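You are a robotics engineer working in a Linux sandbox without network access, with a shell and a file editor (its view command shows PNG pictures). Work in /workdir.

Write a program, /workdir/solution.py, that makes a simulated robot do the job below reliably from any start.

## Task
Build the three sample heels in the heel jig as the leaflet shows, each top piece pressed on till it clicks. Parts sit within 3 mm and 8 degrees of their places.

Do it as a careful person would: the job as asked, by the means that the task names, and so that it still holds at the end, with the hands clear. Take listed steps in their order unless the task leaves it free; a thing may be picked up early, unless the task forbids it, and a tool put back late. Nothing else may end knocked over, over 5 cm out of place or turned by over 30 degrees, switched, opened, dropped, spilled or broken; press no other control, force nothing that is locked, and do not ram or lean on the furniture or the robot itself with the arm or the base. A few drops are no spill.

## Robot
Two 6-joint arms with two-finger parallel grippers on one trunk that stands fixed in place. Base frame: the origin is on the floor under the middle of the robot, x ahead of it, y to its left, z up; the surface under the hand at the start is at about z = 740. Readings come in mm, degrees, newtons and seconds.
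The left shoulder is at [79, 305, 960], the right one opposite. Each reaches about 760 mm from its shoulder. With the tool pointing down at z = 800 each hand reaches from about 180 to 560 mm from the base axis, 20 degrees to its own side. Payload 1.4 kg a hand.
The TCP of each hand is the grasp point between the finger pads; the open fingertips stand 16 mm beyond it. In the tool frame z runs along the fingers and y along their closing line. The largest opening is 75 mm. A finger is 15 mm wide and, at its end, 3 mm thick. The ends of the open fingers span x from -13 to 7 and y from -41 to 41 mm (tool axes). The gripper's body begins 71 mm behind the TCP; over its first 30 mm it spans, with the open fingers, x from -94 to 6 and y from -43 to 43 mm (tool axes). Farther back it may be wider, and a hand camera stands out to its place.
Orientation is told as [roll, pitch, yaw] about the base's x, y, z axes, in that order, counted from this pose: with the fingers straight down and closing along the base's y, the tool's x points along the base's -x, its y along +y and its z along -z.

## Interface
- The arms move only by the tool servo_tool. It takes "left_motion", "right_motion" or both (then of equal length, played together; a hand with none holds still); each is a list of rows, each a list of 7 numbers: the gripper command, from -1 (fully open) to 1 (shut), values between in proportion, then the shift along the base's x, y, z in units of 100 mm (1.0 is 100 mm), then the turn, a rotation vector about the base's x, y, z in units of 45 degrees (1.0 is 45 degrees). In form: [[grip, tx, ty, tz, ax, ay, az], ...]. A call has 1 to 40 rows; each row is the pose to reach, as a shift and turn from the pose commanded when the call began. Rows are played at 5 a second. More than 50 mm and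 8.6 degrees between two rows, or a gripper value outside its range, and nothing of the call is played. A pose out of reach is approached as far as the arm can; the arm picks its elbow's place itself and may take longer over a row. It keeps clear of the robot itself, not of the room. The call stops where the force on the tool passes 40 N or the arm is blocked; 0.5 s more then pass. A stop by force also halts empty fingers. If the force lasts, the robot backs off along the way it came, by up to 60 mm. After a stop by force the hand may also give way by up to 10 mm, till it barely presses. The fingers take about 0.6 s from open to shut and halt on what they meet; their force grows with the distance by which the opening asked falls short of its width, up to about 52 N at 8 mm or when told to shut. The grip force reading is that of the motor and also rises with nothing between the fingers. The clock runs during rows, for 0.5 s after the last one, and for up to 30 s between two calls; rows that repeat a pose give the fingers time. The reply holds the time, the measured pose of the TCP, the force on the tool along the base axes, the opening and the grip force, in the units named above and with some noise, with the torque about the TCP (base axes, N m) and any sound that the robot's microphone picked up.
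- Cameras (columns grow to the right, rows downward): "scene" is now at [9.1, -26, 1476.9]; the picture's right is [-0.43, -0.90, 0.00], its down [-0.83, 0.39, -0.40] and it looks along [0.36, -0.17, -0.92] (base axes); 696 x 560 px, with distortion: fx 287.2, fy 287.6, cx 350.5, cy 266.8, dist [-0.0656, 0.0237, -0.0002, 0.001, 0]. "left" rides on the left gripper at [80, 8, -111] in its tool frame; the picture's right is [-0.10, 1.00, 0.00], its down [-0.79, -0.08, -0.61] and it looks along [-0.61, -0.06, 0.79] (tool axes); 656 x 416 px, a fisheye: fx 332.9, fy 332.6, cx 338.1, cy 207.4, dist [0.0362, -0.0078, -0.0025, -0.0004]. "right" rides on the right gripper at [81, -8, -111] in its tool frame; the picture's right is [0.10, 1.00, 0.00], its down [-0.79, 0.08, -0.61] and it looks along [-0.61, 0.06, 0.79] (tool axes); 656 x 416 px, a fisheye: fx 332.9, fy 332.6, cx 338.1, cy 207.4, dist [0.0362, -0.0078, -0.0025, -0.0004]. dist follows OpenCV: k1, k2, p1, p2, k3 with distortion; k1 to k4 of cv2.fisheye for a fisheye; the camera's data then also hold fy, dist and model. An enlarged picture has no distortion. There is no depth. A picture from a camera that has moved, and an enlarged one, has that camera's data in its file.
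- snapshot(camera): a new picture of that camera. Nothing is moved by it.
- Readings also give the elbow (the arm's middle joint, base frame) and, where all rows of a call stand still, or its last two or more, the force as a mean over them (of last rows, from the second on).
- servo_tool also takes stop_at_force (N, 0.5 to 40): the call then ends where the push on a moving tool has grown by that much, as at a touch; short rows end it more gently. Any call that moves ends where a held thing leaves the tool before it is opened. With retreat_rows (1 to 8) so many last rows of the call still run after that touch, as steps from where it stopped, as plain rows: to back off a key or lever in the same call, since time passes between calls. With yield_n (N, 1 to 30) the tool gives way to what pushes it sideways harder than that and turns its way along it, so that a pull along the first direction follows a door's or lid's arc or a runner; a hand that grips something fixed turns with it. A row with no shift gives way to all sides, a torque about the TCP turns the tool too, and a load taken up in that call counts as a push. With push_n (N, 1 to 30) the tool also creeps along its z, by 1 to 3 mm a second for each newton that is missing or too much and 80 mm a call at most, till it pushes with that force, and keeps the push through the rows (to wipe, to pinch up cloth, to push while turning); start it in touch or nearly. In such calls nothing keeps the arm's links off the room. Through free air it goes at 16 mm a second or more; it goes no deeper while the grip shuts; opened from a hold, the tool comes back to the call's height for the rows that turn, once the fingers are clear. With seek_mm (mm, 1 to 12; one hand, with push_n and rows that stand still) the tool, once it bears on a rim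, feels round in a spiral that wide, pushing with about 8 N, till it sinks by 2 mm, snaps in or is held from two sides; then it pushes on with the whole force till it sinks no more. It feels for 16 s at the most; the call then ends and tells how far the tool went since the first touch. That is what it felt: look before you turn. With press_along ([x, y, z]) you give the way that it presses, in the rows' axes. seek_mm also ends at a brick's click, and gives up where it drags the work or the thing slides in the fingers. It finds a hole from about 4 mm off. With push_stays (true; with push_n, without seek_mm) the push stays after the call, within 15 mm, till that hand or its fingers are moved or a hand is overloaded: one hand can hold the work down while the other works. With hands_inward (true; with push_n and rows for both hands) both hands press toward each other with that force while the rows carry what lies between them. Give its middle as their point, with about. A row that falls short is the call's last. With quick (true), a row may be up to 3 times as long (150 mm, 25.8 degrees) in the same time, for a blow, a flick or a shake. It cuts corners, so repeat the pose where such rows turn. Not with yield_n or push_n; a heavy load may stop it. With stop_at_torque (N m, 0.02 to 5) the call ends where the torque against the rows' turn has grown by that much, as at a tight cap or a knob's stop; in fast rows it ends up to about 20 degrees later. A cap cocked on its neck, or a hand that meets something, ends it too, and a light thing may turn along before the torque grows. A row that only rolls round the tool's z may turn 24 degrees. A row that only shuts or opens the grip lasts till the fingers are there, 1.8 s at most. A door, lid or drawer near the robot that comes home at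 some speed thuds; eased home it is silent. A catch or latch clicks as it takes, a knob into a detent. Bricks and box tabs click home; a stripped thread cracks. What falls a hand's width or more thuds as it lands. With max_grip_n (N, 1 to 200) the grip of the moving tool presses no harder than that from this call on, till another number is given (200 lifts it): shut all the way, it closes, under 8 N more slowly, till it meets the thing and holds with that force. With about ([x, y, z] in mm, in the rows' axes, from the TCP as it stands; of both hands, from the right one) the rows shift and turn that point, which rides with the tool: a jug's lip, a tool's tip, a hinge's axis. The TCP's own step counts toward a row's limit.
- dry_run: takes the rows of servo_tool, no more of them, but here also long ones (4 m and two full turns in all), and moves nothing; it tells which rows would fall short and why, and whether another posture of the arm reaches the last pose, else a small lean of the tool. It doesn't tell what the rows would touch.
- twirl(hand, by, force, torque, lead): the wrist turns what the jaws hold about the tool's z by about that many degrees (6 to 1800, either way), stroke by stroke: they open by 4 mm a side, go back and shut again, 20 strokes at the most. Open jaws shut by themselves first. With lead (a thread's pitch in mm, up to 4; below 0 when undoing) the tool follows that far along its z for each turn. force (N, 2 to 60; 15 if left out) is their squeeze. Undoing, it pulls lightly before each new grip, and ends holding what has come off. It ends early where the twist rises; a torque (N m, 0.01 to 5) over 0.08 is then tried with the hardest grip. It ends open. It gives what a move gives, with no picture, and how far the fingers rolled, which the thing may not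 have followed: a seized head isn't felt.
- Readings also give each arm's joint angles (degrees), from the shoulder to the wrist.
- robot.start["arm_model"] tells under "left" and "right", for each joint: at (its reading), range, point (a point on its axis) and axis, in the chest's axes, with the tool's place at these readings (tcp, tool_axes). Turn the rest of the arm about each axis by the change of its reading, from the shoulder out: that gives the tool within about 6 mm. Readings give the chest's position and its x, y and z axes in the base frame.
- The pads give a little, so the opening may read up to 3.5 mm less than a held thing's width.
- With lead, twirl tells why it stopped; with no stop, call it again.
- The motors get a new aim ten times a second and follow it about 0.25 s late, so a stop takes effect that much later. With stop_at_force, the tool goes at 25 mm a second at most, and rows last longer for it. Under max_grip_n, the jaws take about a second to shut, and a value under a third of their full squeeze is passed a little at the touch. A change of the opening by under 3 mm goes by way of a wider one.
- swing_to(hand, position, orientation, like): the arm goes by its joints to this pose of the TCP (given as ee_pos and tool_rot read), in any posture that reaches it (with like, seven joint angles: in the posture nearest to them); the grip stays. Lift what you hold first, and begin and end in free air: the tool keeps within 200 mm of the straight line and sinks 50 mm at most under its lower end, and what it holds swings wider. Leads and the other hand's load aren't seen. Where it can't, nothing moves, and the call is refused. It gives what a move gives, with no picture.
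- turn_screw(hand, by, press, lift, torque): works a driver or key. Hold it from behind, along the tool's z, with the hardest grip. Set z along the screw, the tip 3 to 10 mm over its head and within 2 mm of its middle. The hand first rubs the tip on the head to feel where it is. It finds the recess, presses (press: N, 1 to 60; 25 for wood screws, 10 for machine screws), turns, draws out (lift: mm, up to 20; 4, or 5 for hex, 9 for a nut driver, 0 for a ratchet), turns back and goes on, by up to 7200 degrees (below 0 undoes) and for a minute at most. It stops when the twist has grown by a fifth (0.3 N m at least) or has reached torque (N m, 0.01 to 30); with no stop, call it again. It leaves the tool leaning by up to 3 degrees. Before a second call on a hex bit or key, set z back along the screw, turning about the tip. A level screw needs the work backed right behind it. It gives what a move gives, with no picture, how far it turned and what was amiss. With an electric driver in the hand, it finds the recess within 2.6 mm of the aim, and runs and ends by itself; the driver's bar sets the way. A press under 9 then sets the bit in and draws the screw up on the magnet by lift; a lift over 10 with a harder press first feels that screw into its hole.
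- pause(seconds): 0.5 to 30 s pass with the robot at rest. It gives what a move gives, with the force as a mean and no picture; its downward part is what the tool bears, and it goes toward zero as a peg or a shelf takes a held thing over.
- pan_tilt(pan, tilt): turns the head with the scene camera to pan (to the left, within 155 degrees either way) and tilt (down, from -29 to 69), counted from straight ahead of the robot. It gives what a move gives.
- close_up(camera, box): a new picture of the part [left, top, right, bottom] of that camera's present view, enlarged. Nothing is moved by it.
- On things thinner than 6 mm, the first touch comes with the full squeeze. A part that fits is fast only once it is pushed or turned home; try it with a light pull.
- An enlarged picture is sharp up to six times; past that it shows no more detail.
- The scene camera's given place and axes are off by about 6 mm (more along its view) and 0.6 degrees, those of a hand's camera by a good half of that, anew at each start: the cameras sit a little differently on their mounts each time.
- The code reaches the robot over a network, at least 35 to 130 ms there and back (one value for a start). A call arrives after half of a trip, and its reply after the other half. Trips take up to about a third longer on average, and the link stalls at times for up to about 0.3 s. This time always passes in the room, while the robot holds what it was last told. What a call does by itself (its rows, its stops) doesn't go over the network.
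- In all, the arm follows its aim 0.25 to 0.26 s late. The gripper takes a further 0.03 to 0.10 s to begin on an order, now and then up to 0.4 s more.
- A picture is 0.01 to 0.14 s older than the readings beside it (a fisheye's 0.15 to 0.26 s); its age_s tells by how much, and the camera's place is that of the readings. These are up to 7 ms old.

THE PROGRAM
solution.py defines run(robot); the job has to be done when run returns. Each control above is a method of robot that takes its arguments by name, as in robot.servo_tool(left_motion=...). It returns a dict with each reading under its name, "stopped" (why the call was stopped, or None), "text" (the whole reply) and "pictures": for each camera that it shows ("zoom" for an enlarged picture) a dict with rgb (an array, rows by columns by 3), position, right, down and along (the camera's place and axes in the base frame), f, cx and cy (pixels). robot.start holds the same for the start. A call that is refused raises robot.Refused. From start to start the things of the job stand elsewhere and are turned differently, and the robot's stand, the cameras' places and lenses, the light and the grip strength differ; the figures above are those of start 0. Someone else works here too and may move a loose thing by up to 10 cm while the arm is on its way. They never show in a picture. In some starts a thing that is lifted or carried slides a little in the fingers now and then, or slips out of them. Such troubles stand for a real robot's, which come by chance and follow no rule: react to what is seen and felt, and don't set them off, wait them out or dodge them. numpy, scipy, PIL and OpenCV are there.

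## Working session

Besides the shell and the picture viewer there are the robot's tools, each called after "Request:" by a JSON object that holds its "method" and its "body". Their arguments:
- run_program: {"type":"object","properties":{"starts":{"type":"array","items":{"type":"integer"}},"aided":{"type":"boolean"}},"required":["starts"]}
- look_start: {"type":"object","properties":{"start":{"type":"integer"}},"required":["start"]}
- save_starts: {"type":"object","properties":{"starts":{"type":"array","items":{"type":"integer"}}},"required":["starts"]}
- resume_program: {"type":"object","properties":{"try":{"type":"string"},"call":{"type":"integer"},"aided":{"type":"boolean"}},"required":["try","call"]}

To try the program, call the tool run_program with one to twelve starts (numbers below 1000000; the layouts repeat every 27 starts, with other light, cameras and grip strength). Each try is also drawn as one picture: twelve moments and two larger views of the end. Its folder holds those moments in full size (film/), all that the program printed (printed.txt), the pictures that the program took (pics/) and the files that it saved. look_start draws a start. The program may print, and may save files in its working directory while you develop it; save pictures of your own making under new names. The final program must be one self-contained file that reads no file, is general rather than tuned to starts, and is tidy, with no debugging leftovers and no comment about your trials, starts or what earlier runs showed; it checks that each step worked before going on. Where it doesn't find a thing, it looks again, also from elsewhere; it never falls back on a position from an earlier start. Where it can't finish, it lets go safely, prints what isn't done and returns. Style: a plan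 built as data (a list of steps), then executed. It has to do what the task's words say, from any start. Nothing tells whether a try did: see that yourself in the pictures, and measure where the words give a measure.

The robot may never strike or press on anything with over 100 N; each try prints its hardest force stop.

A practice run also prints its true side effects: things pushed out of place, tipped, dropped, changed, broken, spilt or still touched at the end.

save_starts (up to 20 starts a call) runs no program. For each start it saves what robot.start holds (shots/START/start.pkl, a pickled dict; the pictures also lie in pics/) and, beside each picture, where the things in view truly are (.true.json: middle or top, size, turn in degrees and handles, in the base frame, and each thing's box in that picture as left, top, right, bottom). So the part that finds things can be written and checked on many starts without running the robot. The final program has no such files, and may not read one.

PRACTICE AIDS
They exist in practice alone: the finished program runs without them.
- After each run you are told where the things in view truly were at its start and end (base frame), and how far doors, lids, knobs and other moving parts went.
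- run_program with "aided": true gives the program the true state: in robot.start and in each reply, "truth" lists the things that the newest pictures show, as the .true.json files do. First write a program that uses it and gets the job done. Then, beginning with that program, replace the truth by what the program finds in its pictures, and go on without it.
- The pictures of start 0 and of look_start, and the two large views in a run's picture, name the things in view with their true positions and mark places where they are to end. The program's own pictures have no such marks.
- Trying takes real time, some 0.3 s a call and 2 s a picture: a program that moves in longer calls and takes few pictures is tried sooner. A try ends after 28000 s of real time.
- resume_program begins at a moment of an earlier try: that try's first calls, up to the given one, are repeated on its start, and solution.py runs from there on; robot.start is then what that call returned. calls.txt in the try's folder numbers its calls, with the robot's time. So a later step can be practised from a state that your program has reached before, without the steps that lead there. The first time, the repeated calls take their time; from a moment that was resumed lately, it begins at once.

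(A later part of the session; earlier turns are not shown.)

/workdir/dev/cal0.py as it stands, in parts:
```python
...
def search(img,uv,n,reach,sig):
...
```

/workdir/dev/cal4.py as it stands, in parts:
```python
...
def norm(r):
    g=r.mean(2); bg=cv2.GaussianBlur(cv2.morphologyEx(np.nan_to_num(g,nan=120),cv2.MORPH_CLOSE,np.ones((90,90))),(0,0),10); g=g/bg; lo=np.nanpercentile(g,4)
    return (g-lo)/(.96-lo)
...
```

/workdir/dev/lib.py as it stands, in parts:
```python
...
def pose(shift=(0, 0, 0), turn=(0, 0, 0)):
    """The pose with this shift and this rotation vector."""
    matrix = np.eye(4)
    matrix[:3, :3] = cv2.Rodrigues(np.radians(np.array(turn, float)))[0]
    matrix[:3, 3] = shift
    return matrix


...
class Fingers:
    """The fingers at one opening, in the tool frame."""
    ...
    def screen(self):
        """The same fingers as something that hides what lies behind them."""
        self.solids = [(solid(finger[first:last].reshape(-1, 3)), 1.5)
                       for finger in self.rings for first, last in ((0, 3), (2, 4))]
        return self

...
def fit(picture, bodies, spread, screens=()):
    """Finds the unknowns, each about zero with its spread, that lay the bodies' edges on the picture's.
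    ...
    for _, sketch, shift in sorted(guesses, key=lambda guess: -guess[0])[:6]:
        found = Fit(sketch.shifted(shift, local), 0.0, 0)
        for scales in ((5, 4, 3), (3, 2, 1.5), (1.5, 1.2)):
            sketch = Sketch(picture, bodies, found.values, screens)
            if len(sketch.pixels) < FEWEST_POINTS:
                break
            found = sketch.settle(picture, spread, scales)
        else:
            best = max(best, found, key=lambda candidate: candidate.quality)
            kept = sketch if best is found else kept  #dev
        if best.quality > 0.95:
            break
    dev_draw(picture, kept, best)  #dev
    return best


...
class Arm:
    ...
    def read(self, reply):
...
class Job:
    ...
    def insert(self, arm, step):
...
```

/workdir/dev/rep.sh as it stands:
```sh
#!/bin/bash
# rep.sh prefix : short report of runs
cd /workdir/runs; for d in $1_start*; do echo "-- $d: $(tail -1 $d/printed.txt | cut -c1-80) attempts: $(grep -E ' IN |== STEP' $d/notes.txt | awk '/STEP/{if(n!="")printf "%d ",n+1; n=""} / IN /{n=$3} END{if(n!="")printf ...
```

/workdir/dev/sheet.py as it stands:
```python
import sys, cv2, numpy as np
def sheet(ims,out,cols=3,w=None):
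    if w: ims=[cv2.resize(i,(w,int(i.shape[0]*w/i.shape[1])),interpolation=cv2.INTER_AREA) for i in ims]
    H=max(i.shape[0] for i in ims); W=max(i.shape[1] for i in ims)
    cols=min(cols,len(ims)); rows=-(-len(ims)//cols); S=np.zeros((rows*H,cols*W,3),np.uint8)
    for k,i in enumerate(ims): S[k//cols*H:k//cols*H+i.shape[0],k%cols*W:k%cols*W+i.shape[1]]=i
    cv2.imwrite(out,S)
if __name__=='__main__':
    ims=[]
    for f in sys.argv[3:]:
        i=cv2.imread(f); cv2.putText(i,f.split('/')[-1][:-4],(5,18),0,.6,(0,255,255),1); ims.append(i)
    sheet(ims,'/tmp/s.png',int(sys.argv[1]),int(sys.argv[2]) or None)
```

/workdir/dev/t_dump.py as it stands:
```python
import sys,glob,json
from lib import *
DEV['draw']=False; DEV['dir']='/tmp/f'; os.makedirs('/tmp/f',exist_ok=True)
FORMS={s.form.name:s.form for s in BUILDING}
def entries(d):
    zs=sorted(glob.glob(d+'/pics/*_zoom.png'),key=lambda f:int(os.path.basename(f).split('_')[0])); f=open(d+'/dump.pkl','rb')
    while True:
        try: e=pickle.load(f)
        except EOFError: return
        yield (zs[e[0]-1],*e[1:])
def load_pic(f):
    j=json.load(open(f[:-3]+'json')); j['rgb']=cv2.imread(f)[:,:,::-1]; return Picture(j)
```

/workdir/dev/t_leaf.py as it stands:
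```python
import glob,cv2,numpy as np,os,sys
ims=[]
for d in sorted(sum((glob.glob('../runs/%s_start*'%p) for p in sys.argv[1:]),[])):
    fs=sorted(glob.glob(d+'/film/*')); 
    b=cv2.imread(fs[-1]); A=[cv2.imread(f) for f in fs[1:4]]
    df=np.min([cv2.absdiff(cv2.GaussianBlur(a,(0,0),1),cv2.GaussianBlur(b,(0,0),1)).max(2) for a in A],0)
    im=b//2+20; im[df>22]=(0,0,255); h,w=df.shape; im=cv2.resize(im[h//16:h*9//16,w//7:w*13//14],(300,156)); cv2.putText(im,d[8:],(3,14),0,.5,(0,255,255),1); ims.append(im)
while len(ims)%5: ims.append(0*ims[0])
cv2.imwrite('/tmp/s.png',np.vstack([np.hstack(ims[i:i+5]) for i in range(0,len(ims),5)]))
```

Request:
{"method": "run_program", "body": {"starts": [32,28,29,30,33,34]}}

```text
start 32: the program ran to its end; ended at 1034 s after 504 calls; force stops 0; side effects: none; picture: runs/030_start32/film.png
truly, at the start (base frame, mm): low heel seat middle [238.0, 252.0, 758.0], turned 128.0 degrees; large lift middle [465.0, 220.0, 744.0], turned 127.0 degrees; middling lift middle [430.0, 345.0, 744.0], turned -135.0 degrees; medium heel seat middle [338.0, -214.0, 762.0], turned -117.0 degrees; large lift middle [212.0, -46.0, 744.0], turned 77.0 degrees; middling lift middle [271.0, 113.0, 744.0], turned -72.0 degrees; small lift middle [413.0, 448.0, 744.0], turned 10.0 degrees; high heel seat middle [648.0, -312.0, 766.0], turned -10.0 degrees; large lift middle [556.0, -91.0, 744.0], turned -128.0 degrees; middling lift middle [244.0, -294.0, 744.0], turned 52.0 degrees; small lift middle [587.0, -207.0, 744.0], turned -156.0 degrees; tiny lift middle [251.0, 358.0, 744.0], turned -168.0 degrees; top piece middle [561.0, -295.0, 744.0], turned 11.0 degrees; top piece middle [530.0, -7.0, 744.0], turned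 -17.0 degrees; top piece middle [576.0, 98.0, 744.0], turned -98.0 degrees; leaflet middle [734.0, 85.0, 873.0], turned -88.0 degrees
truly, at the end (base frame, mm): low heel seat middle [424.0, 96.0, 766.0], turned -90.0 degrees; large lift middle [423.0, 11.0, 767.0], turned -90.0 degrees; middling lift middle [422.0, 95.0, 775.0], turned -90.0 degrees; medium heel seat middle [423.0, 10.0, 770.0], turned -90.0 degrees; large lift middle [423.0, -75.0, 767.0], turned -90.0 degrees; middling lift middle [422.0, 11.0, 775.0], turned -90.0 degrees; small lift middle [421.0, 10.0, 783.0], turned -90.0 degrees; high heel seat middle [424.0, -75.0, 774.0], turned -90.0 degrees; large lift middle [423.0, 96.0, 767.0], turned -90.0 degrees; middling lift middle [422.0, -75.0, 775.0], turned -90.0 degrees; small lift middle [421.0, -75.0, 783.0], turned -90.0 degrees; tiny lift middle [420.0, -75.0, 791.0], turned -91.0 degrees; top piece middle [421.0, 96.0, 784.0], turned -89.0 degrees; top piece middle [420.0, 10.0, 792.0], turned -90.0 degrees; top piece middle [419.0, -75.0, 800.0], turned -90.0 degrees
The three heels are built.

start 28: the program ran to its end; ended at 875 s after 458 calls; force stops 0; side effects: none; picture: runs/030_start28/film.png
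truly, at the start (base frame, mm): low heel seat middle [634.0, 84.0, 758.0], turned -7.0 degrees; large lift middle [647.0, 538.0, 744.0], turned -56.0 degrees; middling lift middle [627.0, 300.0, 744.0], turned -5.0 degrees; medium heel seat middle [369.0, 221.0, 762.0], turned -157.0 degrees; large lift middle [535.0, -107.0, 744.0], turned 134.0 degrees; middling lift middle [652.0, 394.0, 744.0], turned -113.0 degrees; small lift middle [435.0, 319.0, 744.0], turned -46.0 degrees; high heel seat middle [302.0, -178.0, 766.0], turned -5.0 degrees; large lift middle [342.0, 322.0, 744.0], turned 115.0 degrees; middling lift middle [525.0, -245.0, 744.0], turned -37.0 degrees; small lift middle [623.0, -10.0, 744.0], turned 8.0 degrees; tiny lift middle [405.0, 496.0, 744.0], turned 137.0 degrees; top piece middle [420.0, -96.0, 744.0], turned -96.0 degrees; top piece middle [369.0, 10.0, 744.0], turned 12.0 degrees; top piece middle [395.0, 121.0, 744.0], turned -46.0 degrees
truly, at the end (base frame, mm): low heel seat middle [524.0, 195.0, 766.0], turned -90.0 degrees; large lift middle [523.0, 195.0, 767.0], turned -90.0 degrees; middling lift middle [522.0, 26.0, 775.0], turned -90.0 degrees; medium heel seat middle [523.0, 110.0, 770.0], turned -90.0 degrees; large lift middle [523.0, 26.0, 767.0], turned -90.0 degrees; middling lift middle [522.0, 195.0, 775.0], turned -90.0 degrees; small lift middle [521.0, 110.0, 783.0], turned -90.0 degrees; high heel seat middle [524.0, 25.0, 774.0], turned -90.0 degrees; large lift middle [522.0, 109.0, 767.0], turned -91.0 degrees; middling lift middle [521.0, 109.0, 775.0], turned -92.0 degrees; small lift middle [521.0, 25.0, 783.0], turned -90.0 degrees; tiny lift middle [520.0, 26.0, 791.0], turned -90.0 degrees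; top piece middle [521.0, 195.0, 784.0], turned -90.0 degrees; top piece middle [520.0, 110.0, 792.0], turned -90.0 degrees; top piece middle [519.0, 25.0, 800.0], turned -90.0 degrees
Trouble: the middling lift is not where it was.
Trouble: the grey top piece is not where it was.
The three heels are built.

start 29: the program ran to its end; ended at 1114 s after 577 calls; force stops 0; side effects: none; picture: runs/030_start29/film.png
truly, at the start (base frame, mm): low heel seat middle [430.0, 360.0, 758.0], turned 89.0 degrees; large lift middle [650.0, 194.0, 744.0], turned -11.0 degrees; middling lift middle [289.0, 380.0, 744.0], turned -32.0 degrees; medium heel seat middle [688.0, -245.0, 762.0], turned -8.0 degrees; large lift middle [521.0, -343.0, 744.0], turned -32.0 degrees; middling lift middle [604.0, 74.0, 744.0], turned 147.0 degrees; small lift middle [343.0, 202.0, 744.0], turned 110.0 degrees; high heel seat middle [366.0, -135.0, 766.0], turned 52.0 degrees; large lift middle [357.0, 87.0, 744.0], turned 128.0 degrees; middling lift middle [477.0, -464.0, 744.0], turned 0.0 degrees; small lift middle [276.0, -58.0, 744.0], turned 158.0 degrees; tiny lift middle [593.0, 320.0, 744.0], turned 155.0 degrees; top piece middle [312.0, -433.0, 744.0], turned 118.0 degrees; top piece middle [403.0, -270.0, 744.0], turned 117.0 degrees; top piece middle [436.0, 170.0, 744.0], turned 128.0 degrees
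truly, at the end (base frame, mm): low heel seat middle [474.0, 45.0, 766.0], turned -90.0 degrees; large lift middle [472.0, -125.0, 767.0], turned -89.0 degrees; middling lift middle [472.0, -40.0, 775.0], turned -90.0 degrees; medium heel seat middle [473.0, -40.0, 770.0], turned -91.0 degrees; large lift middle [473.0, 46.0, 767.0], turned -89.0 degrees; middling lift middle [472.0, 45.0, 775.0], turned -90.0 degrees; small lift middle [470.0, -125.0, 783.0], turned -89.0 degrees; high heel seat middle [473.0, -125.0, 774.0], turned -90.0 degrees; large lift middle [473.0, -40.0, 767.0], turned -90.0 degrees; middling lift middle [471.0, -125.0, 775.0], turned -89.0 degrees; small lift middle [471.0, -40.0, 783.0], turned -90.0 degrees; tiny lift middle [470.0, -125.0, 791.0], turned -90.0 degrees; top piece middle [471.0, 46.0, 784.0], turned -89.0 degrees; top piece middle [470.0, -40.0, 792.0], turned -90.0 degrees; top piece middle [468.0, -125.0, 800.0], turned -90.0 degrees
Trouble: the large lift is not where it was.
Trouble: the fingers did not get down to the tiny lift.
The three heels are built.

start 30: the program ran to its end; ended at 826 s after 421 calls; force stops 0; side effects: none; picture: runs/030_start30/film.png
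truly, at the start (base frame, mm): low heel seat middle [290.0, -108.0, 758.0], turned 61.0 degrees; large lift middle [374.0, 334.0, 744.0], turned 122.0 degrees; middling lift middle [539.0, 103.0, 744.0], turned -34.0 degrees; medium heel seat middle [384.0, -483.0, 762.0], turned -67.0 degrees; large lift middle [595.0, -174.0, 744.0], turned -156.0 degrees; middling lift middle [374.0, 108.0, 744.0], turned 89.0 degrees; small lift middle [321.0, -9.0, 744.0], turned -99.0 degrees; high heel seat middle [366.0, -337.0, 766.0], turned -31.0 degrees; large lift middle [263.0, 169.0, 744.0], turned -77.0 degrees; middling lift middle [341.0, -231.0, 744.0], turned 64.0 degrees; small lift middle [574.0, -292.0, 744.0], turned -3.0 degrees; tiny lift middle [485.0, 229.0, 744.0], turned -14.0 degrees; top piece middle [263.0, -467.0, 744.0], turned -150.0 degrees; top piece middle [285.0, -310.0, 744.0], turned 169.0 degrees; top piece middle [603.0, -7.0, 744.0], turned -162.0 degrees
truly, at the end (base frame, mm): low heel seat middle [472.0, -5.0, 766.0], turned -90.0 degrees; large lift middle [472.0, -89.0, 767.0], turned -90.0 degrees; middling lift middle [471.0, -5.0, 775.0], turned -90.0 degrees; medium heel seat middle [473.0, -89.0, 770.0], turned -90.0 degrees; large lift middle [472.0, -5.0, 767.0], turned -90.0 degrees; middling lift middle [471.0, -89.0, 775.0], turned -90.0 degrees; small lift middle [471.0, -89.0, 783.0], turned -90.0 degrees; high heel seat middle [473.0, -175.0, 774.0], turned -90.0 degrees; large lift middle [472.0, -175.0, 767.0], turned -90.0 degrees; middling lift middle [471.0, -175.0, 775.0], turned -90.0 degrees; small lift middle [470.0, -175.0, 783.0], turned -90.0 degrees; tiny lift middle [469.0, -174.0, 791.0], turned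 -91.0 degrees; top piece middle [470.0, -5.0, 784.0], turned -90.0 degrees; top piece middle [470.0, -89.0, 792.0], turned -89.0 degrees; top piece middle [469.0, -175.0, 800.0], turned -90.0 degrees
The three heels are built.

start 33: the program ran to its end; ended at 888 s after 429 calls; force stops 0; side effects: none; picture: runs/030_start33/film.png
truly, at the start (base frame, mm): low heel seat middle [269.0, 74.0, 758.0], turned 155.0 degrees; large lift middle [365.0, 103.0, 744.0], turned -65.0 degrees; middling lift middle [417.0, 385.0, 744.0], turned 93.0 degrees; medium heel seat middle [342.0, -125.0, 762.0], turned -16.0 degrees; large lift middle [597.0, -162.0, 744.0], turned -144.0 degrees; middling lift middle [315.0, 214.0, 744.0], turned 111.0 degrees; small lift middle [618.0, 253.0, 744.0], turned -16.0 degrees; high heel seat middle [281.0, -411.0, 766.0], turned -136.0 degrees; large lift middle [255.0, -27.0, 744.0], turned 137.0 degrees; middling lift middle [360.0, -237.0, 744.0], turned -15.0 degrees; small lift middle [505.0, -422.0, 744.0], turned 162.0 degrees; tiny lift middle [604.0, 36.0, 744.0], turned 131.0 degrees; top piece middle [478.0, -261.0, 744.0], turned 170.0 degrees; top piece middle [362.0, 22.0, 744.0], turned 79.0 degrees; top piece middle [512.0, 253.0, 744.0], turned -127.0 degrees
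truly, at the end (base frame, mm): low heel seat middle [473.0, 45.0, 766.0], turned -90.0 degrees; large lift middle [472.0, 44.0, 767.0], turned -90.0 degrees; middling lift middle [471.0, -126.0, 775.0], turned -90.0 degrees; medium heel seat middle [473.0, -40.0, 770.0], turned -90.0 degrees; large lift middle [473.0, -40.0, 767.0], turned -90.0 degrees; middling lift middle [472.0, -40.0, 775.0], turned -90.0 degrees; small lift middle [471.0, -126.0, 783.0], turned -90.0 degrees; high heel seat middle [473.0, -126.0, 774.0], turned -90.0 degrees; large lift middle [472.0, -126.0, 767.0], turned -90.0 degrees; middling lift middle [471.0, 45.0, 775.0], turned -90.0 degrees; small lift middle [471.0, -40.0, 783.0], turned -90.0 degrees; tiny lift middle [470.0, -126.0, 791.0], turned -90.0 degrees; top piece middle [470.0, 45.0, 784.0], turned -90.0 degrees; top piece middle [470.0, -40.0, 792.0], turned -90.0 degrees; top piece middle [469.0, -126.0, 800.0], turned -91.0 degrees
Trouble: the large lift is not where it was.
The three heels are built.

start 34: the program ran to its end; ended at 841 s after 441 calls; force stops 0; side effects: none; picture: runs/030_start34/film.png
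truly, at the start (base frame, mm): low heel seat middle [247.0, -77.0, 758.0], turned -135.0 degrees; large lift middle [557.0, 150.0, 744.0], turned -162.0 degrees; middling lift middle [456.0, 188.0, 744.0], turned 22.0 degrees; medium heel seat middle [332.0, -196.0, 762.0], turned 165.0 degrees; large lift middle [591.0, -153.0, 744.0], turned -144.0 degrees; middling lift middle [357.0, -55.0, 744.0], turned 175.0 degrees; small lift middle [586.0, 15.0, 744.0], turned -71.0 degrees; high heel seat middle [429.0, -423.0, 766.0], turned 19.0 degrees; large lift middle [267.0, 197.0, 744.0], turned 97.0 degrees; middling lift middle [518.0, -482.0, 744.0], turned 4.0 degrees; small lift middle [296.0, -555.0, 744.0], turned 129.0 degrees; tiny lift middle [466.0, 322.0, 744.0], turned 93.0 degrees; top piece middle [285.0, -408.0, 744.0], turned -152.0 degrees; top piece middle [604.0, -322.0, 744.0], turned -72.0 degrees; top piece middle [360.0, 62.0, 744.0], turned 102.0 degrees
truly, at the end (base frame, mm): low heel seat middle [473.0, -5.0, 766.0], turned -90.0 degrees; large lift middle [473.0, -6.0, 767.0], turned -90.0 degrees; middling lift middle [472.0, -90.0, 775.0], turned -91.0 degrees; medium heel seat middle [473.0, -90.0, 770.0], turned -91.0 degrees; large lift middle [473.0, -91.0, 767.0], turned -91.0 degrees; middling lift middle [472.0, -6.0, 775.0], turned -90.0 degrees; small lift middle [471.0, -90.0, 783.0], turned -91.0 degrees; high heel seat middle [474.0, -175.0, 774.0], turned -90.0 degrees; large lift middle [473.0, -175.0, 767.0], turned -90.0 degrees; middling lift middle [472.0, -175.0, 775.0], turned -90.0 degrees; small lift middle [471.0, -174.0, 783.0], turned -90.0 degrees; tiny lift middle [470.0, -174.0, 791.0], turned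 -90.0 degrees; top piece middle [471.0, -5.0, 784.0], turned -89.0 degrees; top piece middle [470.0, -90.0, 792.0], turned -90.0 degrees; top piece middle [469.0, -175.0, 800.0], turned -90.0 degrees
The three heels are built.
```

```bash
cd /workdir/dev && ./rep.sh 030 && python3 t_leaf.py 030; for s in 28 29 33; do echo "--- $s"; python3 - $s <<'E'
import sys,re
L=open('/workdir/runs/030_start%s/notes.txt'%sys.argv[1]).read().splitlines()
for i,l in enumerate(L):
    if '!! TROUBLE' in l:
        j=max(k for k in range(i) if '== STEP' in L[k]); nm=re.search(r'the (?:fingers.*the )?(\w+ \w+)',l).group(1)
        for x in L[j:i+1]:
            if ' move' not in x or 'get down' in l: print(re.sub(r' +',' ',x.split(' sur ')[0])[:140])
        k=next(k for k in range(i,len(L)) if '== STEP' in L[k])
        for x in L[i+1:k]:
            if 'part '+nm in x: print('   ',x[:90])
E
done
```

```text
-- 030_start28: The three heels are built. attempts: 1 1 1 2 1 3 1 1 1 1 2 1 1 1 3
[76] !! TROUBLE the middling lift is not where it was
[131] !! TROUBLE the grey top piece is not where it was
-- 030_start29: The three heels are built. attempts: 2 1 1 2 1 4 1 2 1 2 2 1 1 1 9
[24] == STEP HOOK seat MEDIUM medium heel seat right -167.89 35.00 [ 685.57 -251.16] [ 630.74 -255.44] 60.50 t 11.40
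[71] !! TROUBLE the large lift is not where it was
[131] !! TROUBLE the fingers did not get down to the tiny lift
[173] !! NO CLICK
[175] !! NO CLICK
[176] !! NO CLICK
[177] !! NO CLICK
-- 030_start30: The three heels are built. attempts: 2 1 1 1 1 1 2 1 1 2 1 1 3 1 2
[121] !! NO CLICK
-- 030_start32: The three heels are built. attempts: 1 1 2 1 2 2 3 3 1 2 1 3 3 4 2
-- 030_start33: The three heels are built. attempts: 2 1 1 1 1 1 1 3 1 1 1 1 1 1 3
[51] !! TROUBLE the large lift is not where it was
-- 030_start34: The three heels are built. attempts: 1 1 1 1 1 1 1 1 1 1 2 3 3 2 1
--- 28
[75] == STEP thread MEDIUM middling lift right 0.00 45.00 [ 518.37 -238.52] False 16.54 t 373.60
[76] sight middling lift [-31.57 -12.78 -23.29 -1.24 3.85 -0.05 0.4 ] 0.31 119
[76] !! TROUBLE the middling lift is not where it was
    [82] part middling lift [624.22 307.93] 85.27 0.90
    [82] part middling lift [ 436.77 -241.77] 50.05 0.90
[129] == STEP cap MEDIUM grey top piece right 0.00 45.00 [365.05 17.17] False 18.52 t 520.60
[130] sight grey top piece [ 16.8 -48.38 4.43 4.45 -3.08 0.12 -0.27] 0.88 80
[131] sight grey top piece [ 3.67 3.04 -0.48 0. -0.47 0.04 -0.61] 0.41 80
[131] !! TROUBLE the grey top piece is not where it was
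    [133] part grey top piece [365.05  17.19] 101.68 0.91
--- 29
[69] == STEP thread HIGH large lift right 0.00 10.00 [314.45 42.69] False 0.00 t 413.00
[70] sight large lift [ 4.37 -6.15 0.4 0.17 0.04 -0.06 0.87] 1.00 135
[71] sight large lift [ 2.06 -4.84 -3.86 -0.09 0.36 -0.08 0.62] 0.07 135
[71] !! TROUBLE the large lift is not where it was
    [77] part large lift [303.55 126.12] 47.09 0.85
[129] == STEP thread HIGH tiny lift left 90.00 25.00 [587.07 319.8 ] [310. -45.] 28.67 t 711.50
[129] move [1.33 1.35 2.26] [-0.89 -0.16 0.3 ] F [ 1.9 -2.4 1.3]
[129] move [-1.11 -0.13 -0.1 ] [-0.04 -0.1 -0.23] F [-4.4 -0.8 0.5]
[130] sight tiny lift [-4.25 7.62 2.03 0.05 0.17 0.14 -0.08] 1.00 128
[130] move [-0.99 -0.87 -2.97] [0.04 0.49 0.06] F [-9.3 -1.3 0. ]
[131] sight tiny lift [ 3.39 0.23 5.24 0.16 -0.96 0.02 -0.01] 0.98 128
[131] move [0.43 1.34 5.72] [0.16 0.03 0.18] F [-5.1 -1.6 3.9]
[131] move [0.4 1.3 5.91] [0.3 0.22 0.22] F [-2.9 -0.1 4.9]
[131] move [0.43 1.38 5.88] [ 0.42 -0.15 0.13] F [-3.4 -0.1 4.4]
[131] DOWN [0.47 1.48 5.87]
[131] !! TROUBLE the fingers did not get down to the tiny lift
    [136] part tiny lift [587.09 319.8 ] -115.07 0.87
--- 33
[49] == STEP thread HIGH large lift left 0.00 40.00 [263.98 -27.69] False 12.78 t 266.70
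[50] sight large lift [ 2.87 0.22 0.94 -0.42 -0.17 0.19 -0.14] 1.00 135
[51] sight large lift [-2.76 3.37 -5.19 -0.12 0.34 -0.03 -0.12] 0.10 135
[51] !! TROUBLE the large lift is not where it was
    [57] part large lift [260.18 -95.19] -130.03 0.78
```

View /tmp/s.png

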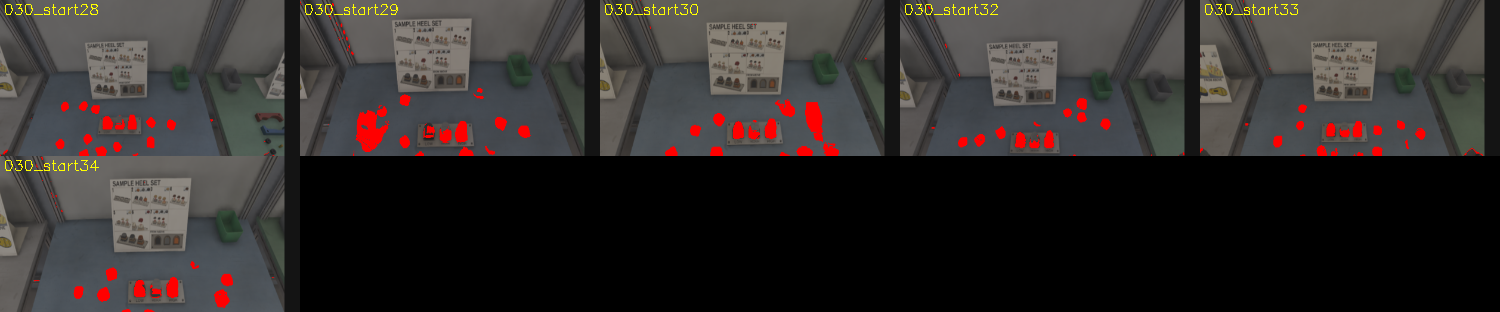

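```bash
cd /workdir/dev && python3 sheet.py 4 400 ../runs/030_start28/fit13[01].jpg ../runs/030_start29/fit13[01].jpg ../runs/030_start29/fit{168,173,176,179}.jpg; awk '/STEP  cap HIGH/{n++} n' ../runs/030_start29/notes.txt | grep -E 'STEP|OFF| IN |CLICK|TEXT|press' | uniq | sed -E 's/ +/ /g' | cut -c1-120 | tail -48
```

```text
[164] == STEP cap HIGH orange top piece left 180.00 10.00 [432.83 168. ] [310. 105.] 25.00 t 920.70
[167] press 0 [0.32 0.17 0.3 ] [-0.12 -0.07 0.02] F [ 0.7 0.2 -0.4]
[167] == STEP cap HIGH orange top piece right 0.00 10.00 [310.42 104.86] False 0.00 t 992.30
[171] OFF [ 0.52 1.28 -2.38] [-0.35 -0.96 -1.26]
[172] OFF [-0.8 -0.09 -0.46] [-0.51 -0.26 0.37]
[173] IN 0 [ 1.5 -1.07 -4.44] [-1.54 0.18 -0.43] wish [0. 0.]
[173] press 6 [-0.63 -0.8 -1.77] [-0.25 0.32 0.11] F [-1.2 0.2 7.4]
[173] press 10 [-1.75 0.08 -1.68] [-0.19 0.4 0.24] F [-1.1 -0.6 10.6]
[173] press 15 [-1.31 0.1 -1.76] [-0.1 0.3 0.17] F [ 0.6 0.9 16. ]
[173] !! NO CLICK
[174] IN 1 [-2.95 -2.65 -5.05] [-1.41 1.06 -0.16] wish [0. 0.]
[175] IN 2 [ 0.87 0.32 -4.06] [-0.02 0.56 0.56] wish [0. 0.]
[175] press 6 [-1.1 -0.17 -1.9 ] [-0.27 0.2 0.07] F [3.1 1.4 8. ]
[175] press 10 [-1.61 -0.7 -1.46] [-0.1 0.3 0.17] F [ 0.6 0.4 10.8]
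[175] press 15 [-1.25 -0.63 -1.78] [-0.2 0.4 0.25] F [ 3.6 1.9 18.3]
[175] !! NO CLICK
[176] IN 3 [ 1.33 1.61 -4.11] [0.11 0.52 0.97] wish [0. 0.]
[176] press 6 [-0.78 -0.26 -1.66] [-0.18 0.13 0.08] F [2.2 1. 8. ]
[176] press 10 [-1.18 -0.1 -1.44] [-0.1 0.2 0.17] F [ 1.2 0.6 11.5]
[176] press 15 [-1.45 -0.53 -1.88] [-0.2 0.4 0.24] F [ 3.4 2. 17.3]
[176] !! NO CLICK
[177] IN 4 [-0.58 -1.07 -4.5 ] [-0.55 0.61 1.05] wish [0. 0.]
[177] press 6 [-0.26 -0.94 -1.63] [-0.25 0.37 0.14] F [1.1 0.9 8. ]
[177] press 10 [-1.61 -0.64 -1.56] [-0.2 0.3 0.14] F [-2. 0.7 10.6]
[177] press 15 [-0.88 -0.29 -1.44] [-0.1 0.2 0.27] F [ 2.9 1.6 17.5]
[177] !! NO CLICK
[178] IN 5 [-3.76 -1.01 -0.02] [ 1.87 -2.6 2.88] wish [0. 0.]
[180] OFF [-6.32 -1.04 -0.35] [ 0.03 -0.56 -0.61]
[181] OFF [5.58 2.72 0.64] [-0.03 0.78 -0.03]
[182] OFF [-4.52 -1.51 -1.14] [-0.04 -1. 0.22]
[183] IN 6 [ 5.15 0.59 -0.13] [-0.03 -0.59 0.17] wish [0. 0.]
[184] IN 7 [ 0.79 1.17 -0.1 ] [0.27 0.55 0.47] wish [0. 0.]
[185] IN 8 [-0.12 0.32 -4.45] [0.02 0.93 0.01] wish [0. 0.]
[185] TEXT ['heard: snap'] 'snap'
[185] press 6 [-0.48 -0.95 -2.36] [-0.25 0.22 0.1 ] F [1.3 0.8 7.2]
[185] press 0 [1.14 0.14 2.72] [ 0.19 -0.2 -0.05] F [ 0.1 -0.1 1.1]
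```

View /tmp/s.png

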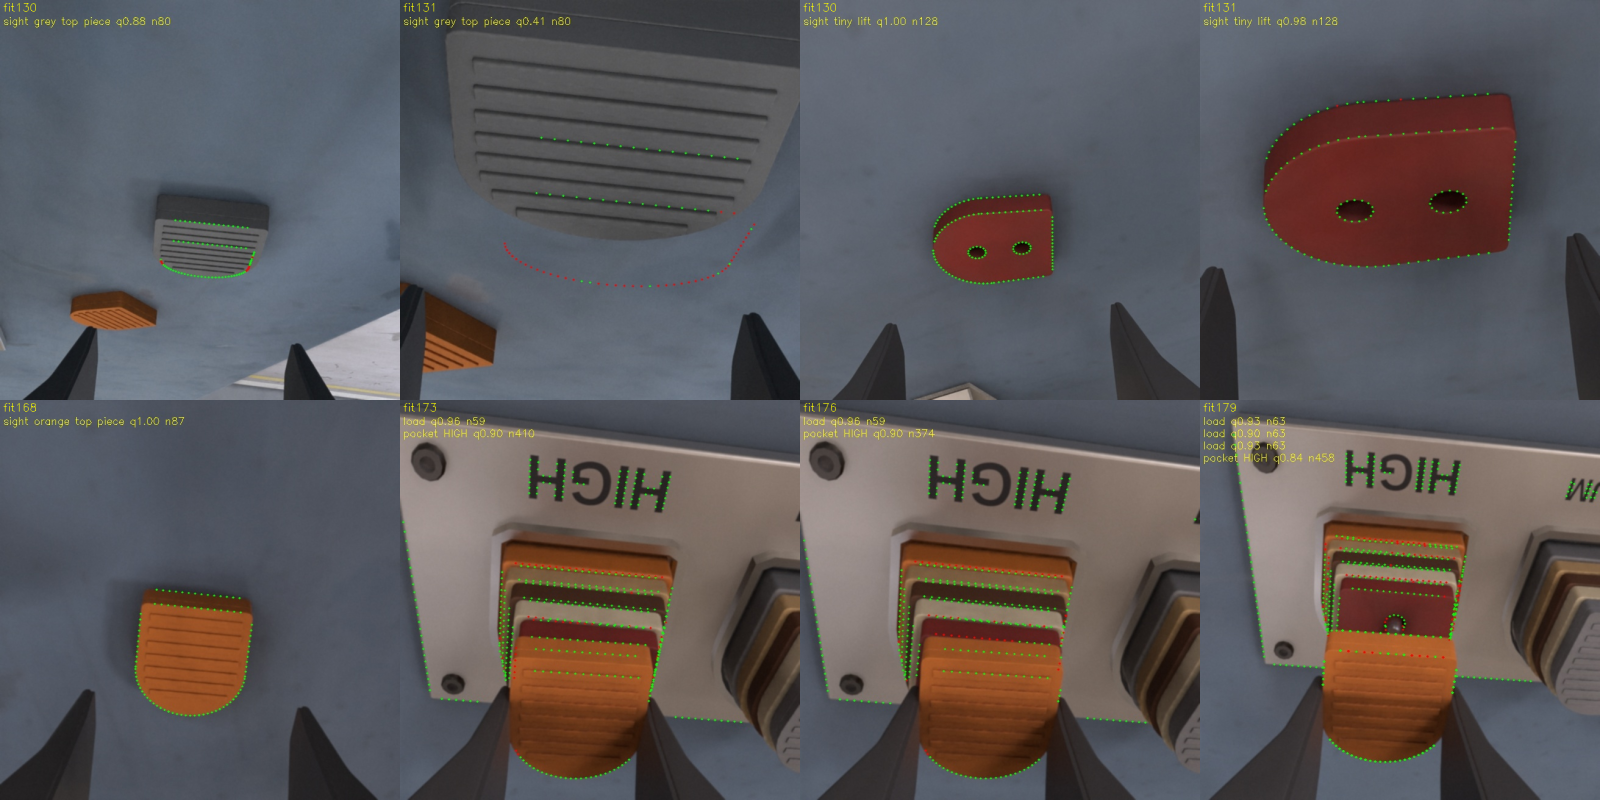

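```bash
cd /workdir/dev && cat t_groove.py | head -30; grep -E '^\[1(6[89]|7[0-3]|79|80)\] (load|sight| DOWN| TIPS)' ../runs/030_start29/notes.txt | cut -c1-120; for d in ../runs/02[5-8]_* ../runs/030_*; do n=$(grep -c 'NO CLICK' $d/notes.txt); [ $n -gt 0 ] && echo -n "$(basename $d):$n "; done; echo; python3 - <<'E'
import re,glob,numpy as np
def nums(s): return [float(x) for x in re.findall(r'-?\d+\.?\d*(?:e-?\d+)?',s)]
T=[]
for d in sorted(glob.glob('/workdir/runs/02[5-8]_start*')+glob.glob('/workdir/runs/030_start*')):
    for l in open(d+'/notes.txt'):
        if '== STEP' in l: cap=' cap ' in l
        if 'TIPS' in l and cap: T.append(nums(l)[1:]+[0]); 
T=np.array(T); print(len(T),'tips z',np.percentile(T[:,0],[0,2,10,50,90,98,100]).round(1),'x',np.percentile(T[:,1],[0,2,10,50,90,98,100]).round(1))
E
```

```text
from t_dump import *
ims=[]
for name in ('black top piece','grey top piece','orange top piece'):
    form=FORMS[name]; tops=[];sides=[]
    for d in glob.glob('../runs/026_start*'):
        for f,n,tag,nm,prior,P,gap,seen,q in entries(d):
            eye=inverse(P)[:3,3]
            if nm==name and tag=='sight' and q>0.97 and eye[0]<-60 and length(eye)<165:
                p=load_pic(f); x,y=np.meshgrid(np.arange(-26,32,.1),np.arange(-26,26,.1),indexing='ij')
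                tops.append(sample(p.image,p.pixels(moved(P,np.dstack([x,y,0*x+form.height])))))
                z,y=np.meshgrid(np.arange(11,-2,-.1),np.arange(-26,26,.1),indexing='ij')
                sides.append(sample(p.image,p.pixels(moved(P,np.dstack([0*z-form.back,y,z])))))
    t=np.mean(tops,0); s=np.mean(sides,0); print(name,len(tops),'back',form.back,'hub',form.hub,'r',form.radius)
    g=t[:,200:320].mean((1,2)); xs=np.arange(-26,32,.1); d=np.gradient(g)
    print(' dark',[round(xs[i],1) for i in range(15,len(g)-15) if g[i]==g[i-15:i+15].min() and g[i]<np.median(g[i-15:i+15])*.96])
    print(' fall',[(round(xs[i],1),round(float(d[i]*10))) for i in range(15,len(g)-15) if d[i]==d[i-15:i+15].min() and d[i]<-.25])
    print(' rise',[(round(xs[i],1),round(float(d[i]*10))) for i in range(15,len(g)-15) if d[i]==d[i-15:i+15].max() and d[i]>.25])
    im=np.vstack([t[::-1],s]); ims.append(np.clip(im*130/im[200:400,200:320].mean(),0,255))
cv2.imwrite('/tmp/s.png',np.hstack(ims)[:,:,::-1])
[168] sight orange top piece [ 0.42 -5.36 -3.77 -0.38  0.66  0.04 -0.46] 1.00 87
[169] sight orange top piece [ 1.42 -1.52 -0.31 -0.11  0.02 -0.03  0.14] 1.00 87
[169]  DOWN [ 0.12 -1.37 -0.64]
[170] load 0 0 0 [-1.31 -0.11 -0.18 -0.17  0.23 -0.21] 0.90 63 gap 37.00
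[170] load 3 0 0 [-0.28  0.31 -2.41 -0.73  4.55 -0.6 ] 0.95 62 gap 37.00
[170] load -3 0 0 [ 1.65 -0.11 -0.14 -0.18  0.28 -0.21] 0.91 63 gap 37.00
[170]  TIPS 2.02 [-2.55 -0.4   3.81]
[171] load 0 0 0 [ 1.48  0.2  -1.36 -0.6  -1.35 -0.7 ] 0.98 59 gap 37.00
[172] load 0 0 0 [ 0.2   0.03 -0.18 -0.13 -0.2  -0.02] 0.98 59 gap 37.00
[173] load 0 0 0 [ 0.04  0.11 -0.05 -0.39 -0.   -0.32] 0.96 59 gap 37.00
[179] load 0 0 0 [-0.26 -0.    0.27 -0.05  0.36  0.08] 0.93 63 gap 37.00
[179] load 3 0 0 [-3.22 -0.    0.23 -0.04  0.31  0.07] 0.90 63 gap 37.00
[179] load -3 0 0 [ 2.7  -0.01  0.31 -0.06  0.4   0.08] 0.93 63 gap 37.00
[179]  TIPS 0.40 [1.92 0.09 1.65]
[180] load 0 0 0 [ 0.17 -0.   -0.19 -0.   -0.31  0.  ] 1.00 63 gap 37.00
025_start2:3 025_start6:1 026_start11:1 026_start12:1 026_start14:1 027_start16:4 030_start29:4 030_start30:1 
97 tips z [-0.8  0.3  0.4  0.8  1.1  1.6  2. ] x [-2.6  0.5  1.6  3.2  5.3  6.2  6.6]
```

```bash
cd /workdir/dev && cat > t_pick.py <<'E'
import re,glob,numpy as np
def nums(s): return [float(x) for x in re.findall(r'-?\d+\.?\d*(?:e-?\d+)?',s)]
n=0
for d in sorted(glob.glob('/workdir/runs/02[5-8]_start*')+glob.glob('/workdir/runs/03*_start*')):
    G={}
    for l in open(d+'/notes.txt'):
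        if '== STEP' in l: st=' '.join(l.split()[3:7])
        if '] load' in l:
            v=nums(l); x=np.array(v[4:10]); x[0]+=v[1]; x[4]+=v[2]; x[5]+=v[3]; G.setdefault(int(v[0]),[]).append((v[10],x,st))
    for k,c in G.items():
        n+=1
        a=max(c,key=lambda e:e[0]); b=max(c,key=lambda e:e[0]-0.04*min(np.linalg.norm(e[1]/(3,2,1.5,2,3,4)),3))
        if np.linalg.norm(a[1][:3]-b[1][:3])>1:
            nx=G.get(k+1); nx=nx and max(nx,key=lambda e:e[0])
            print(d[-11:],k,a[2][:18],'old',a[0],a[1].round(1),'new',b[0],b[1].round(1),'next',nx and (nx[0],nx[1][[0,2,4]].round(1)))
print(n)
E
python3 t_pick.py | sed -E 's/ +/ /g'; cat > /tmp/t3.py <<'E'
import sys; sys.path.insert(0,'/workdir/dev')
from t_dump import *
import lib,inspect
src=inspect.getsource(lib.fit).replace("best = max(best, found,","print('   ',found.values[:3],round(found.quality,2),round(float(_),1)); best = max(best, found,").replace('[:6]','[:14]').replace('> 0.95','> 2'); exec(src,lib.__dict__)
for f,n,tag,nm,prior,P,gap,seen,q in entries('/workdir/runs/030_start28'):
    if n==130:
        form=FORMS[nm]; p=load_pic(f)
        lib.fit(p,lambda x:[(form,prior@pose(x[:3],x[3:]))],(12,12,6,2,2,2),[(Fingers(gap).screen(),seen)])
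E
python3 /tmp/t3.py
```

```text
027_start16 27 seat MEDIUM medium old 0.88 [ 2.2 0.3 -1.1 0.2 -0.2 -0.6] new 0.88 [-1.8 -0. 0.2 0.3 -1.4 -0.2] next None
028_start31 49 seat HIGH high hee old 0.8 [-0.7 0. 0.2 0.2 -1. -0.3] new 0.8 [ 0.4 0. -0. -0.1 0.7 -0.1] next None
028_start31 150 cap LOW black top old 0.95 [ 6. -0.6 -2.6 0.7 3.5 0.7] new 0.91 [-0.4 0.1 0.2 -0.5 -0.2 0.5] next None
028_start42 78 thread LOW middlin old 0.72 [-1.9 0.5 1.4 -0.8 -0.2 -0.1] new 0.7 [-1. 0.1 0.3 -0.2 -1. 0.3] next (0.72, array([-3.6, 0.4, -6.5]))
028_start42 79 thread LOW middlin old 0.72 [-3.6 0.1 0.4 -0.1 -6.5 0.9] new 0.69 [ 0.6 -0.2 -0.1 1. 0.9 -1.2] next (0.73, array([ 3.5, -0.3, 7.3]))
028_start42 80 thread LOW middlin old 0.73 [ 3.5 0.1 -0.3 -0.4 7.3 -0.7] new 0.69 [-0. 0.1 0.2 -0.1 0.4 -0.2] next None
028_start43 26 seat MEDIUM medium old 0.86 [-2.6 0. 0.1 0.5 -2.5 0. ] new 0.84 [ 0. 0. -0.1 0. -0.1 -0.1] next (0.83, array([ 2.6, -0.3, 2.4]))
028_start43 51 thread MEDIUM larg old 0.53 [ -0.9 -0.6 -4.3 0.1 -12.9 2.1] new 0.51 [ 5. 1.1 -0.8 -0.5 -2.1 0.4] next None
028_start43 59 thread MEDIUM larg old 0.74 [-2.3 -0.1 0.6 0.4 -2.9 -0.3] new 0.7 [-0.2 -0. 0.3 0.1 0.2 0. ] next None
030_start29 161 cap MEDIUM grey to old 0.9 [ 0.8 -0.1 -0.6 1.1 5. -0.3] new 0.88 [-2. -0.1 0.2 0.7 0.4 -0.6] next (1.0, array([-2.8, 0.4, -4.9]))
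030_start29 170 cap HIGH orange to old 0.95 [ 2.7 0.3 -2.4 -0.7 4.6 -0.6] new 0.91 [-1.4 -0.1 -0.1 -0.2 0.3 -0.2] next (0.98, array([ 1.5, -1.4, -1.4]))
030_start29 178 cap HIGH orange to old 1.0 [-6.1 -0.9 3.8 1.5 -2.7 1.1] new 0.92 [-0.1 -0. 0.1 0.2 0.2 0. ] next (0.93, array([-0.3, 0.3, 0.4]))
030_start30 79 thread MEDIUM midd old 0.74 [-2.1 -0.1 0.5 -0.6 -3.1 0.1] new 0.72 [-0.8 -0. 0.3 -0.1 -0.8 0.1] next None
030_start30 114 thread HIGH tiny l old 0.75 [-1.8 -0. 0.4 -0.5 -3.6 -0.2] new 0.74 [-0.5 -0. 0.3 0. -0.5 -0.1] next None
030_start34 29 seat MEDIUM medium old 0.81 [ 2.7 -0.2 -0.7 -0.2 1. 0.7] new 0.81 [-0.7 0. 0.2 -0.2 -0.3 0.2] next None
2324
    [14.73  7.6  -5.45] 0.81 62.0
    [2.98 5.2  1.19] 0.84 60.7
    [14.81  2.4  -7.08] 0.58 59.6
    [21.26  4.9  -4.61] 0.88 59.6
    [-0.09  5.55 -0.71] 0.7 58.4
    [21.32  4.9  -4.63] 0.87 56.8
    [-2.12  5.48 -5.6 ] 0.39 55.7
    [11.7   7.04 -4.16] 0.64 54.8
    [15.2   4.74 -6.87] 0.81 54.0
    [ 13.14   2.21 -10.31] 0.61 52.9
    [17.51  3.61 -8.15] 0.6 52.2
    [ 5.94  3.14 -1.58] 0.61 51.9
    [11.98  8.02 -7.84] 0.62 51.7
    [13.97  7.81 -6.65] 0.7 51.7
```

```bash
cd /workdir/dev && sed -i "s#glob.glob('../runs/026_start\*')#glob.glob('../runs/02[68]_start*')+glob.glob('../runs/030_start*')#" t_groove.py && python3 t_groove.py | sed -E 's/np.float64//g' && cp /tmp/s.png /tmp/g.png && python3 sheet.py 4 390 ../runs/028_start43/fit05[19].jpg ../runs/028_start42/fit079.jpg ../runs/030_start30/fit114.jpg && python3 - <<'E'
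import cv2,numpy as np
a=cv2.imread('/tmp/g.png'); b=cv2.imread('/tmp/s.png'); a=cv2.resize(a,(1100,a.shape[0]*1100//a.shape[1]))
a=np.pad(a,((0,0),(0,b.shape[1]-1100),(0,0))); cv2.imwrite('/tmp/s.png',np.vstack([a,b]))
E
grep -E '^\[(5[0-2])\]' ../runs/028_start43/notes.txt | grep -vE 'move|stack' | cut -c1-120
```

```text
black top piece 18 back 21.84 hub 6.155 r 22.585
 dark [(-16.9), (-11.8), (-6.8), (-1.8), (3.2), (8.2), (13.2), (18.2)]
 fall [((-24.4), -6), ((-21.4), -3), ((-17.1), -26), ((-14.4), -3), ((-12.1), -27), ((-7.1), -26), ((-2.1), -26), ((2.9), -27), ((7.9), -28), ((12.9), -30), ((17.9), -33)]
 rise [((-21.9), 32), ((-16.6), 25), ((-11.6), 25), ((-6.5), 23), ((-1.5), 23), ((3.5), 23), ((8.5), 23), ((13.6), 22), ((18.6), 24), ((28.5), 61)]
grey top piece 4 back 21.12 hub 5.54 r 20.78
 dark [(-16.9), (-11.9), (-6.9), (-1.8), (3.2), (8.2), (13.2), (18.2)]
 fall [((-23.6), -8), ((-20.6), -3), ((-17.1), -50), ((-14.3), -7), ((-12.1), -60), ((-7.1), -58), ((-2.1), -53), ((2.9), -55), ((7.9), -58), ((12.8), -62), ((17.8), -63)]
 rise [((-23.8), 10), ((-21.2), 61), ((-16.6), 47), ((-11.5), 49), ((-6.5), 45), ((-1.5), 42), ((3.5), 42), ((8.6), 41), ((13.6), 42), ((18.6), 42), ((25.8), 3)]
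orange top piece 27 back 20.4 hub 4.925 r 18.975
 dark [(-16.9), (-11.9), (-6.9), (-1.9), (3.1), (8.1), (13.1)]
 fall [((-22.4), -29), ((-20.0), -9), ((-17.0), -55), ((-14.4), -12), ((-12.1), -64), ((-9.4), -10), ((-7.1), -62), ((-4.3), -10), ((-2.1), -58), ((0.7), -10), ((2.9), -52), ((7.9), -56), ((12.8), -62), ((15.7), -4), ((23.7), -8)]
 rise [((-22.7), 34), ((-20.4), 95), ((-16.6), 70), ((-11.6), 71), ((-6.6), 65), ((-1.6), 61), ((3.4), 55), ((8.4), 54), ((13.4), 56)]
[50] sight large lift [ 0.77  2.31  0.23  0.13  0.02  0.04 -0.22] 1.00 136
[50]  DOWN [ 0.64 -0.77  1.12]
[50]   grip 0 14 51.50 10.20
[50]   grip 0 200 50.80 58.10
[51] load 0 0 0 [ 2.63  0.25 -2.53  0.46 -2.96 -0.85] 0.46 116 gap 51.10
[51] load 3 0 0 [ 1.99  1.11 -0.76 -0.53 -2.12  0.41] 0.51 117 gap 51.10
[51] load -3 0 0 [-0.14  1.78  0.22  1.68  1.43 -2.31] 0.41 114 gap 51.10
[51] load 0 0 15 [-6.04 -2.13  5.89 -0.43  1.25  0.09] 0.43 115 gap 51.10
[51] load 0 0 -15 [-0.19  1.54  2.33  0.24 -2.39  1.25] 0.42 116 gap 51.10
[51] load 0 15 0 [ 5.78  2.57 -2.96  0.2  -3.29 -0.37] 0.49 115 gap 51.10
[51] load 0 -15 0 [-0.92 -0.58 -4.34  0.07  2.08  2.11] 0.53 120 gap 51.10
[51]  PUT [ 308.7  -168.1   736.06] 5 14.42
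[51]   press 0 [ 0.11 -0.17  0.71] [ 0.13 -0.04 -0.02] F [ 1.2  0.7 -0.4]
[51]   grip 65.10 200 65.10 0.00
[51] == STEP  thread MEDIUM large lift right 0.00 10.00 [ 308.7 -168.1] False 0.03 t 327.90
[52] sight large lift [-3.94 -1.47  0.16  0.36 -0.05  0.19 -3.47] 1.00 135[ WARN:0@3.948] global loadsave.cpp:1063 imwrite_ Unsupported depth image for selected encoder is fallbacked to CV_8U.
```

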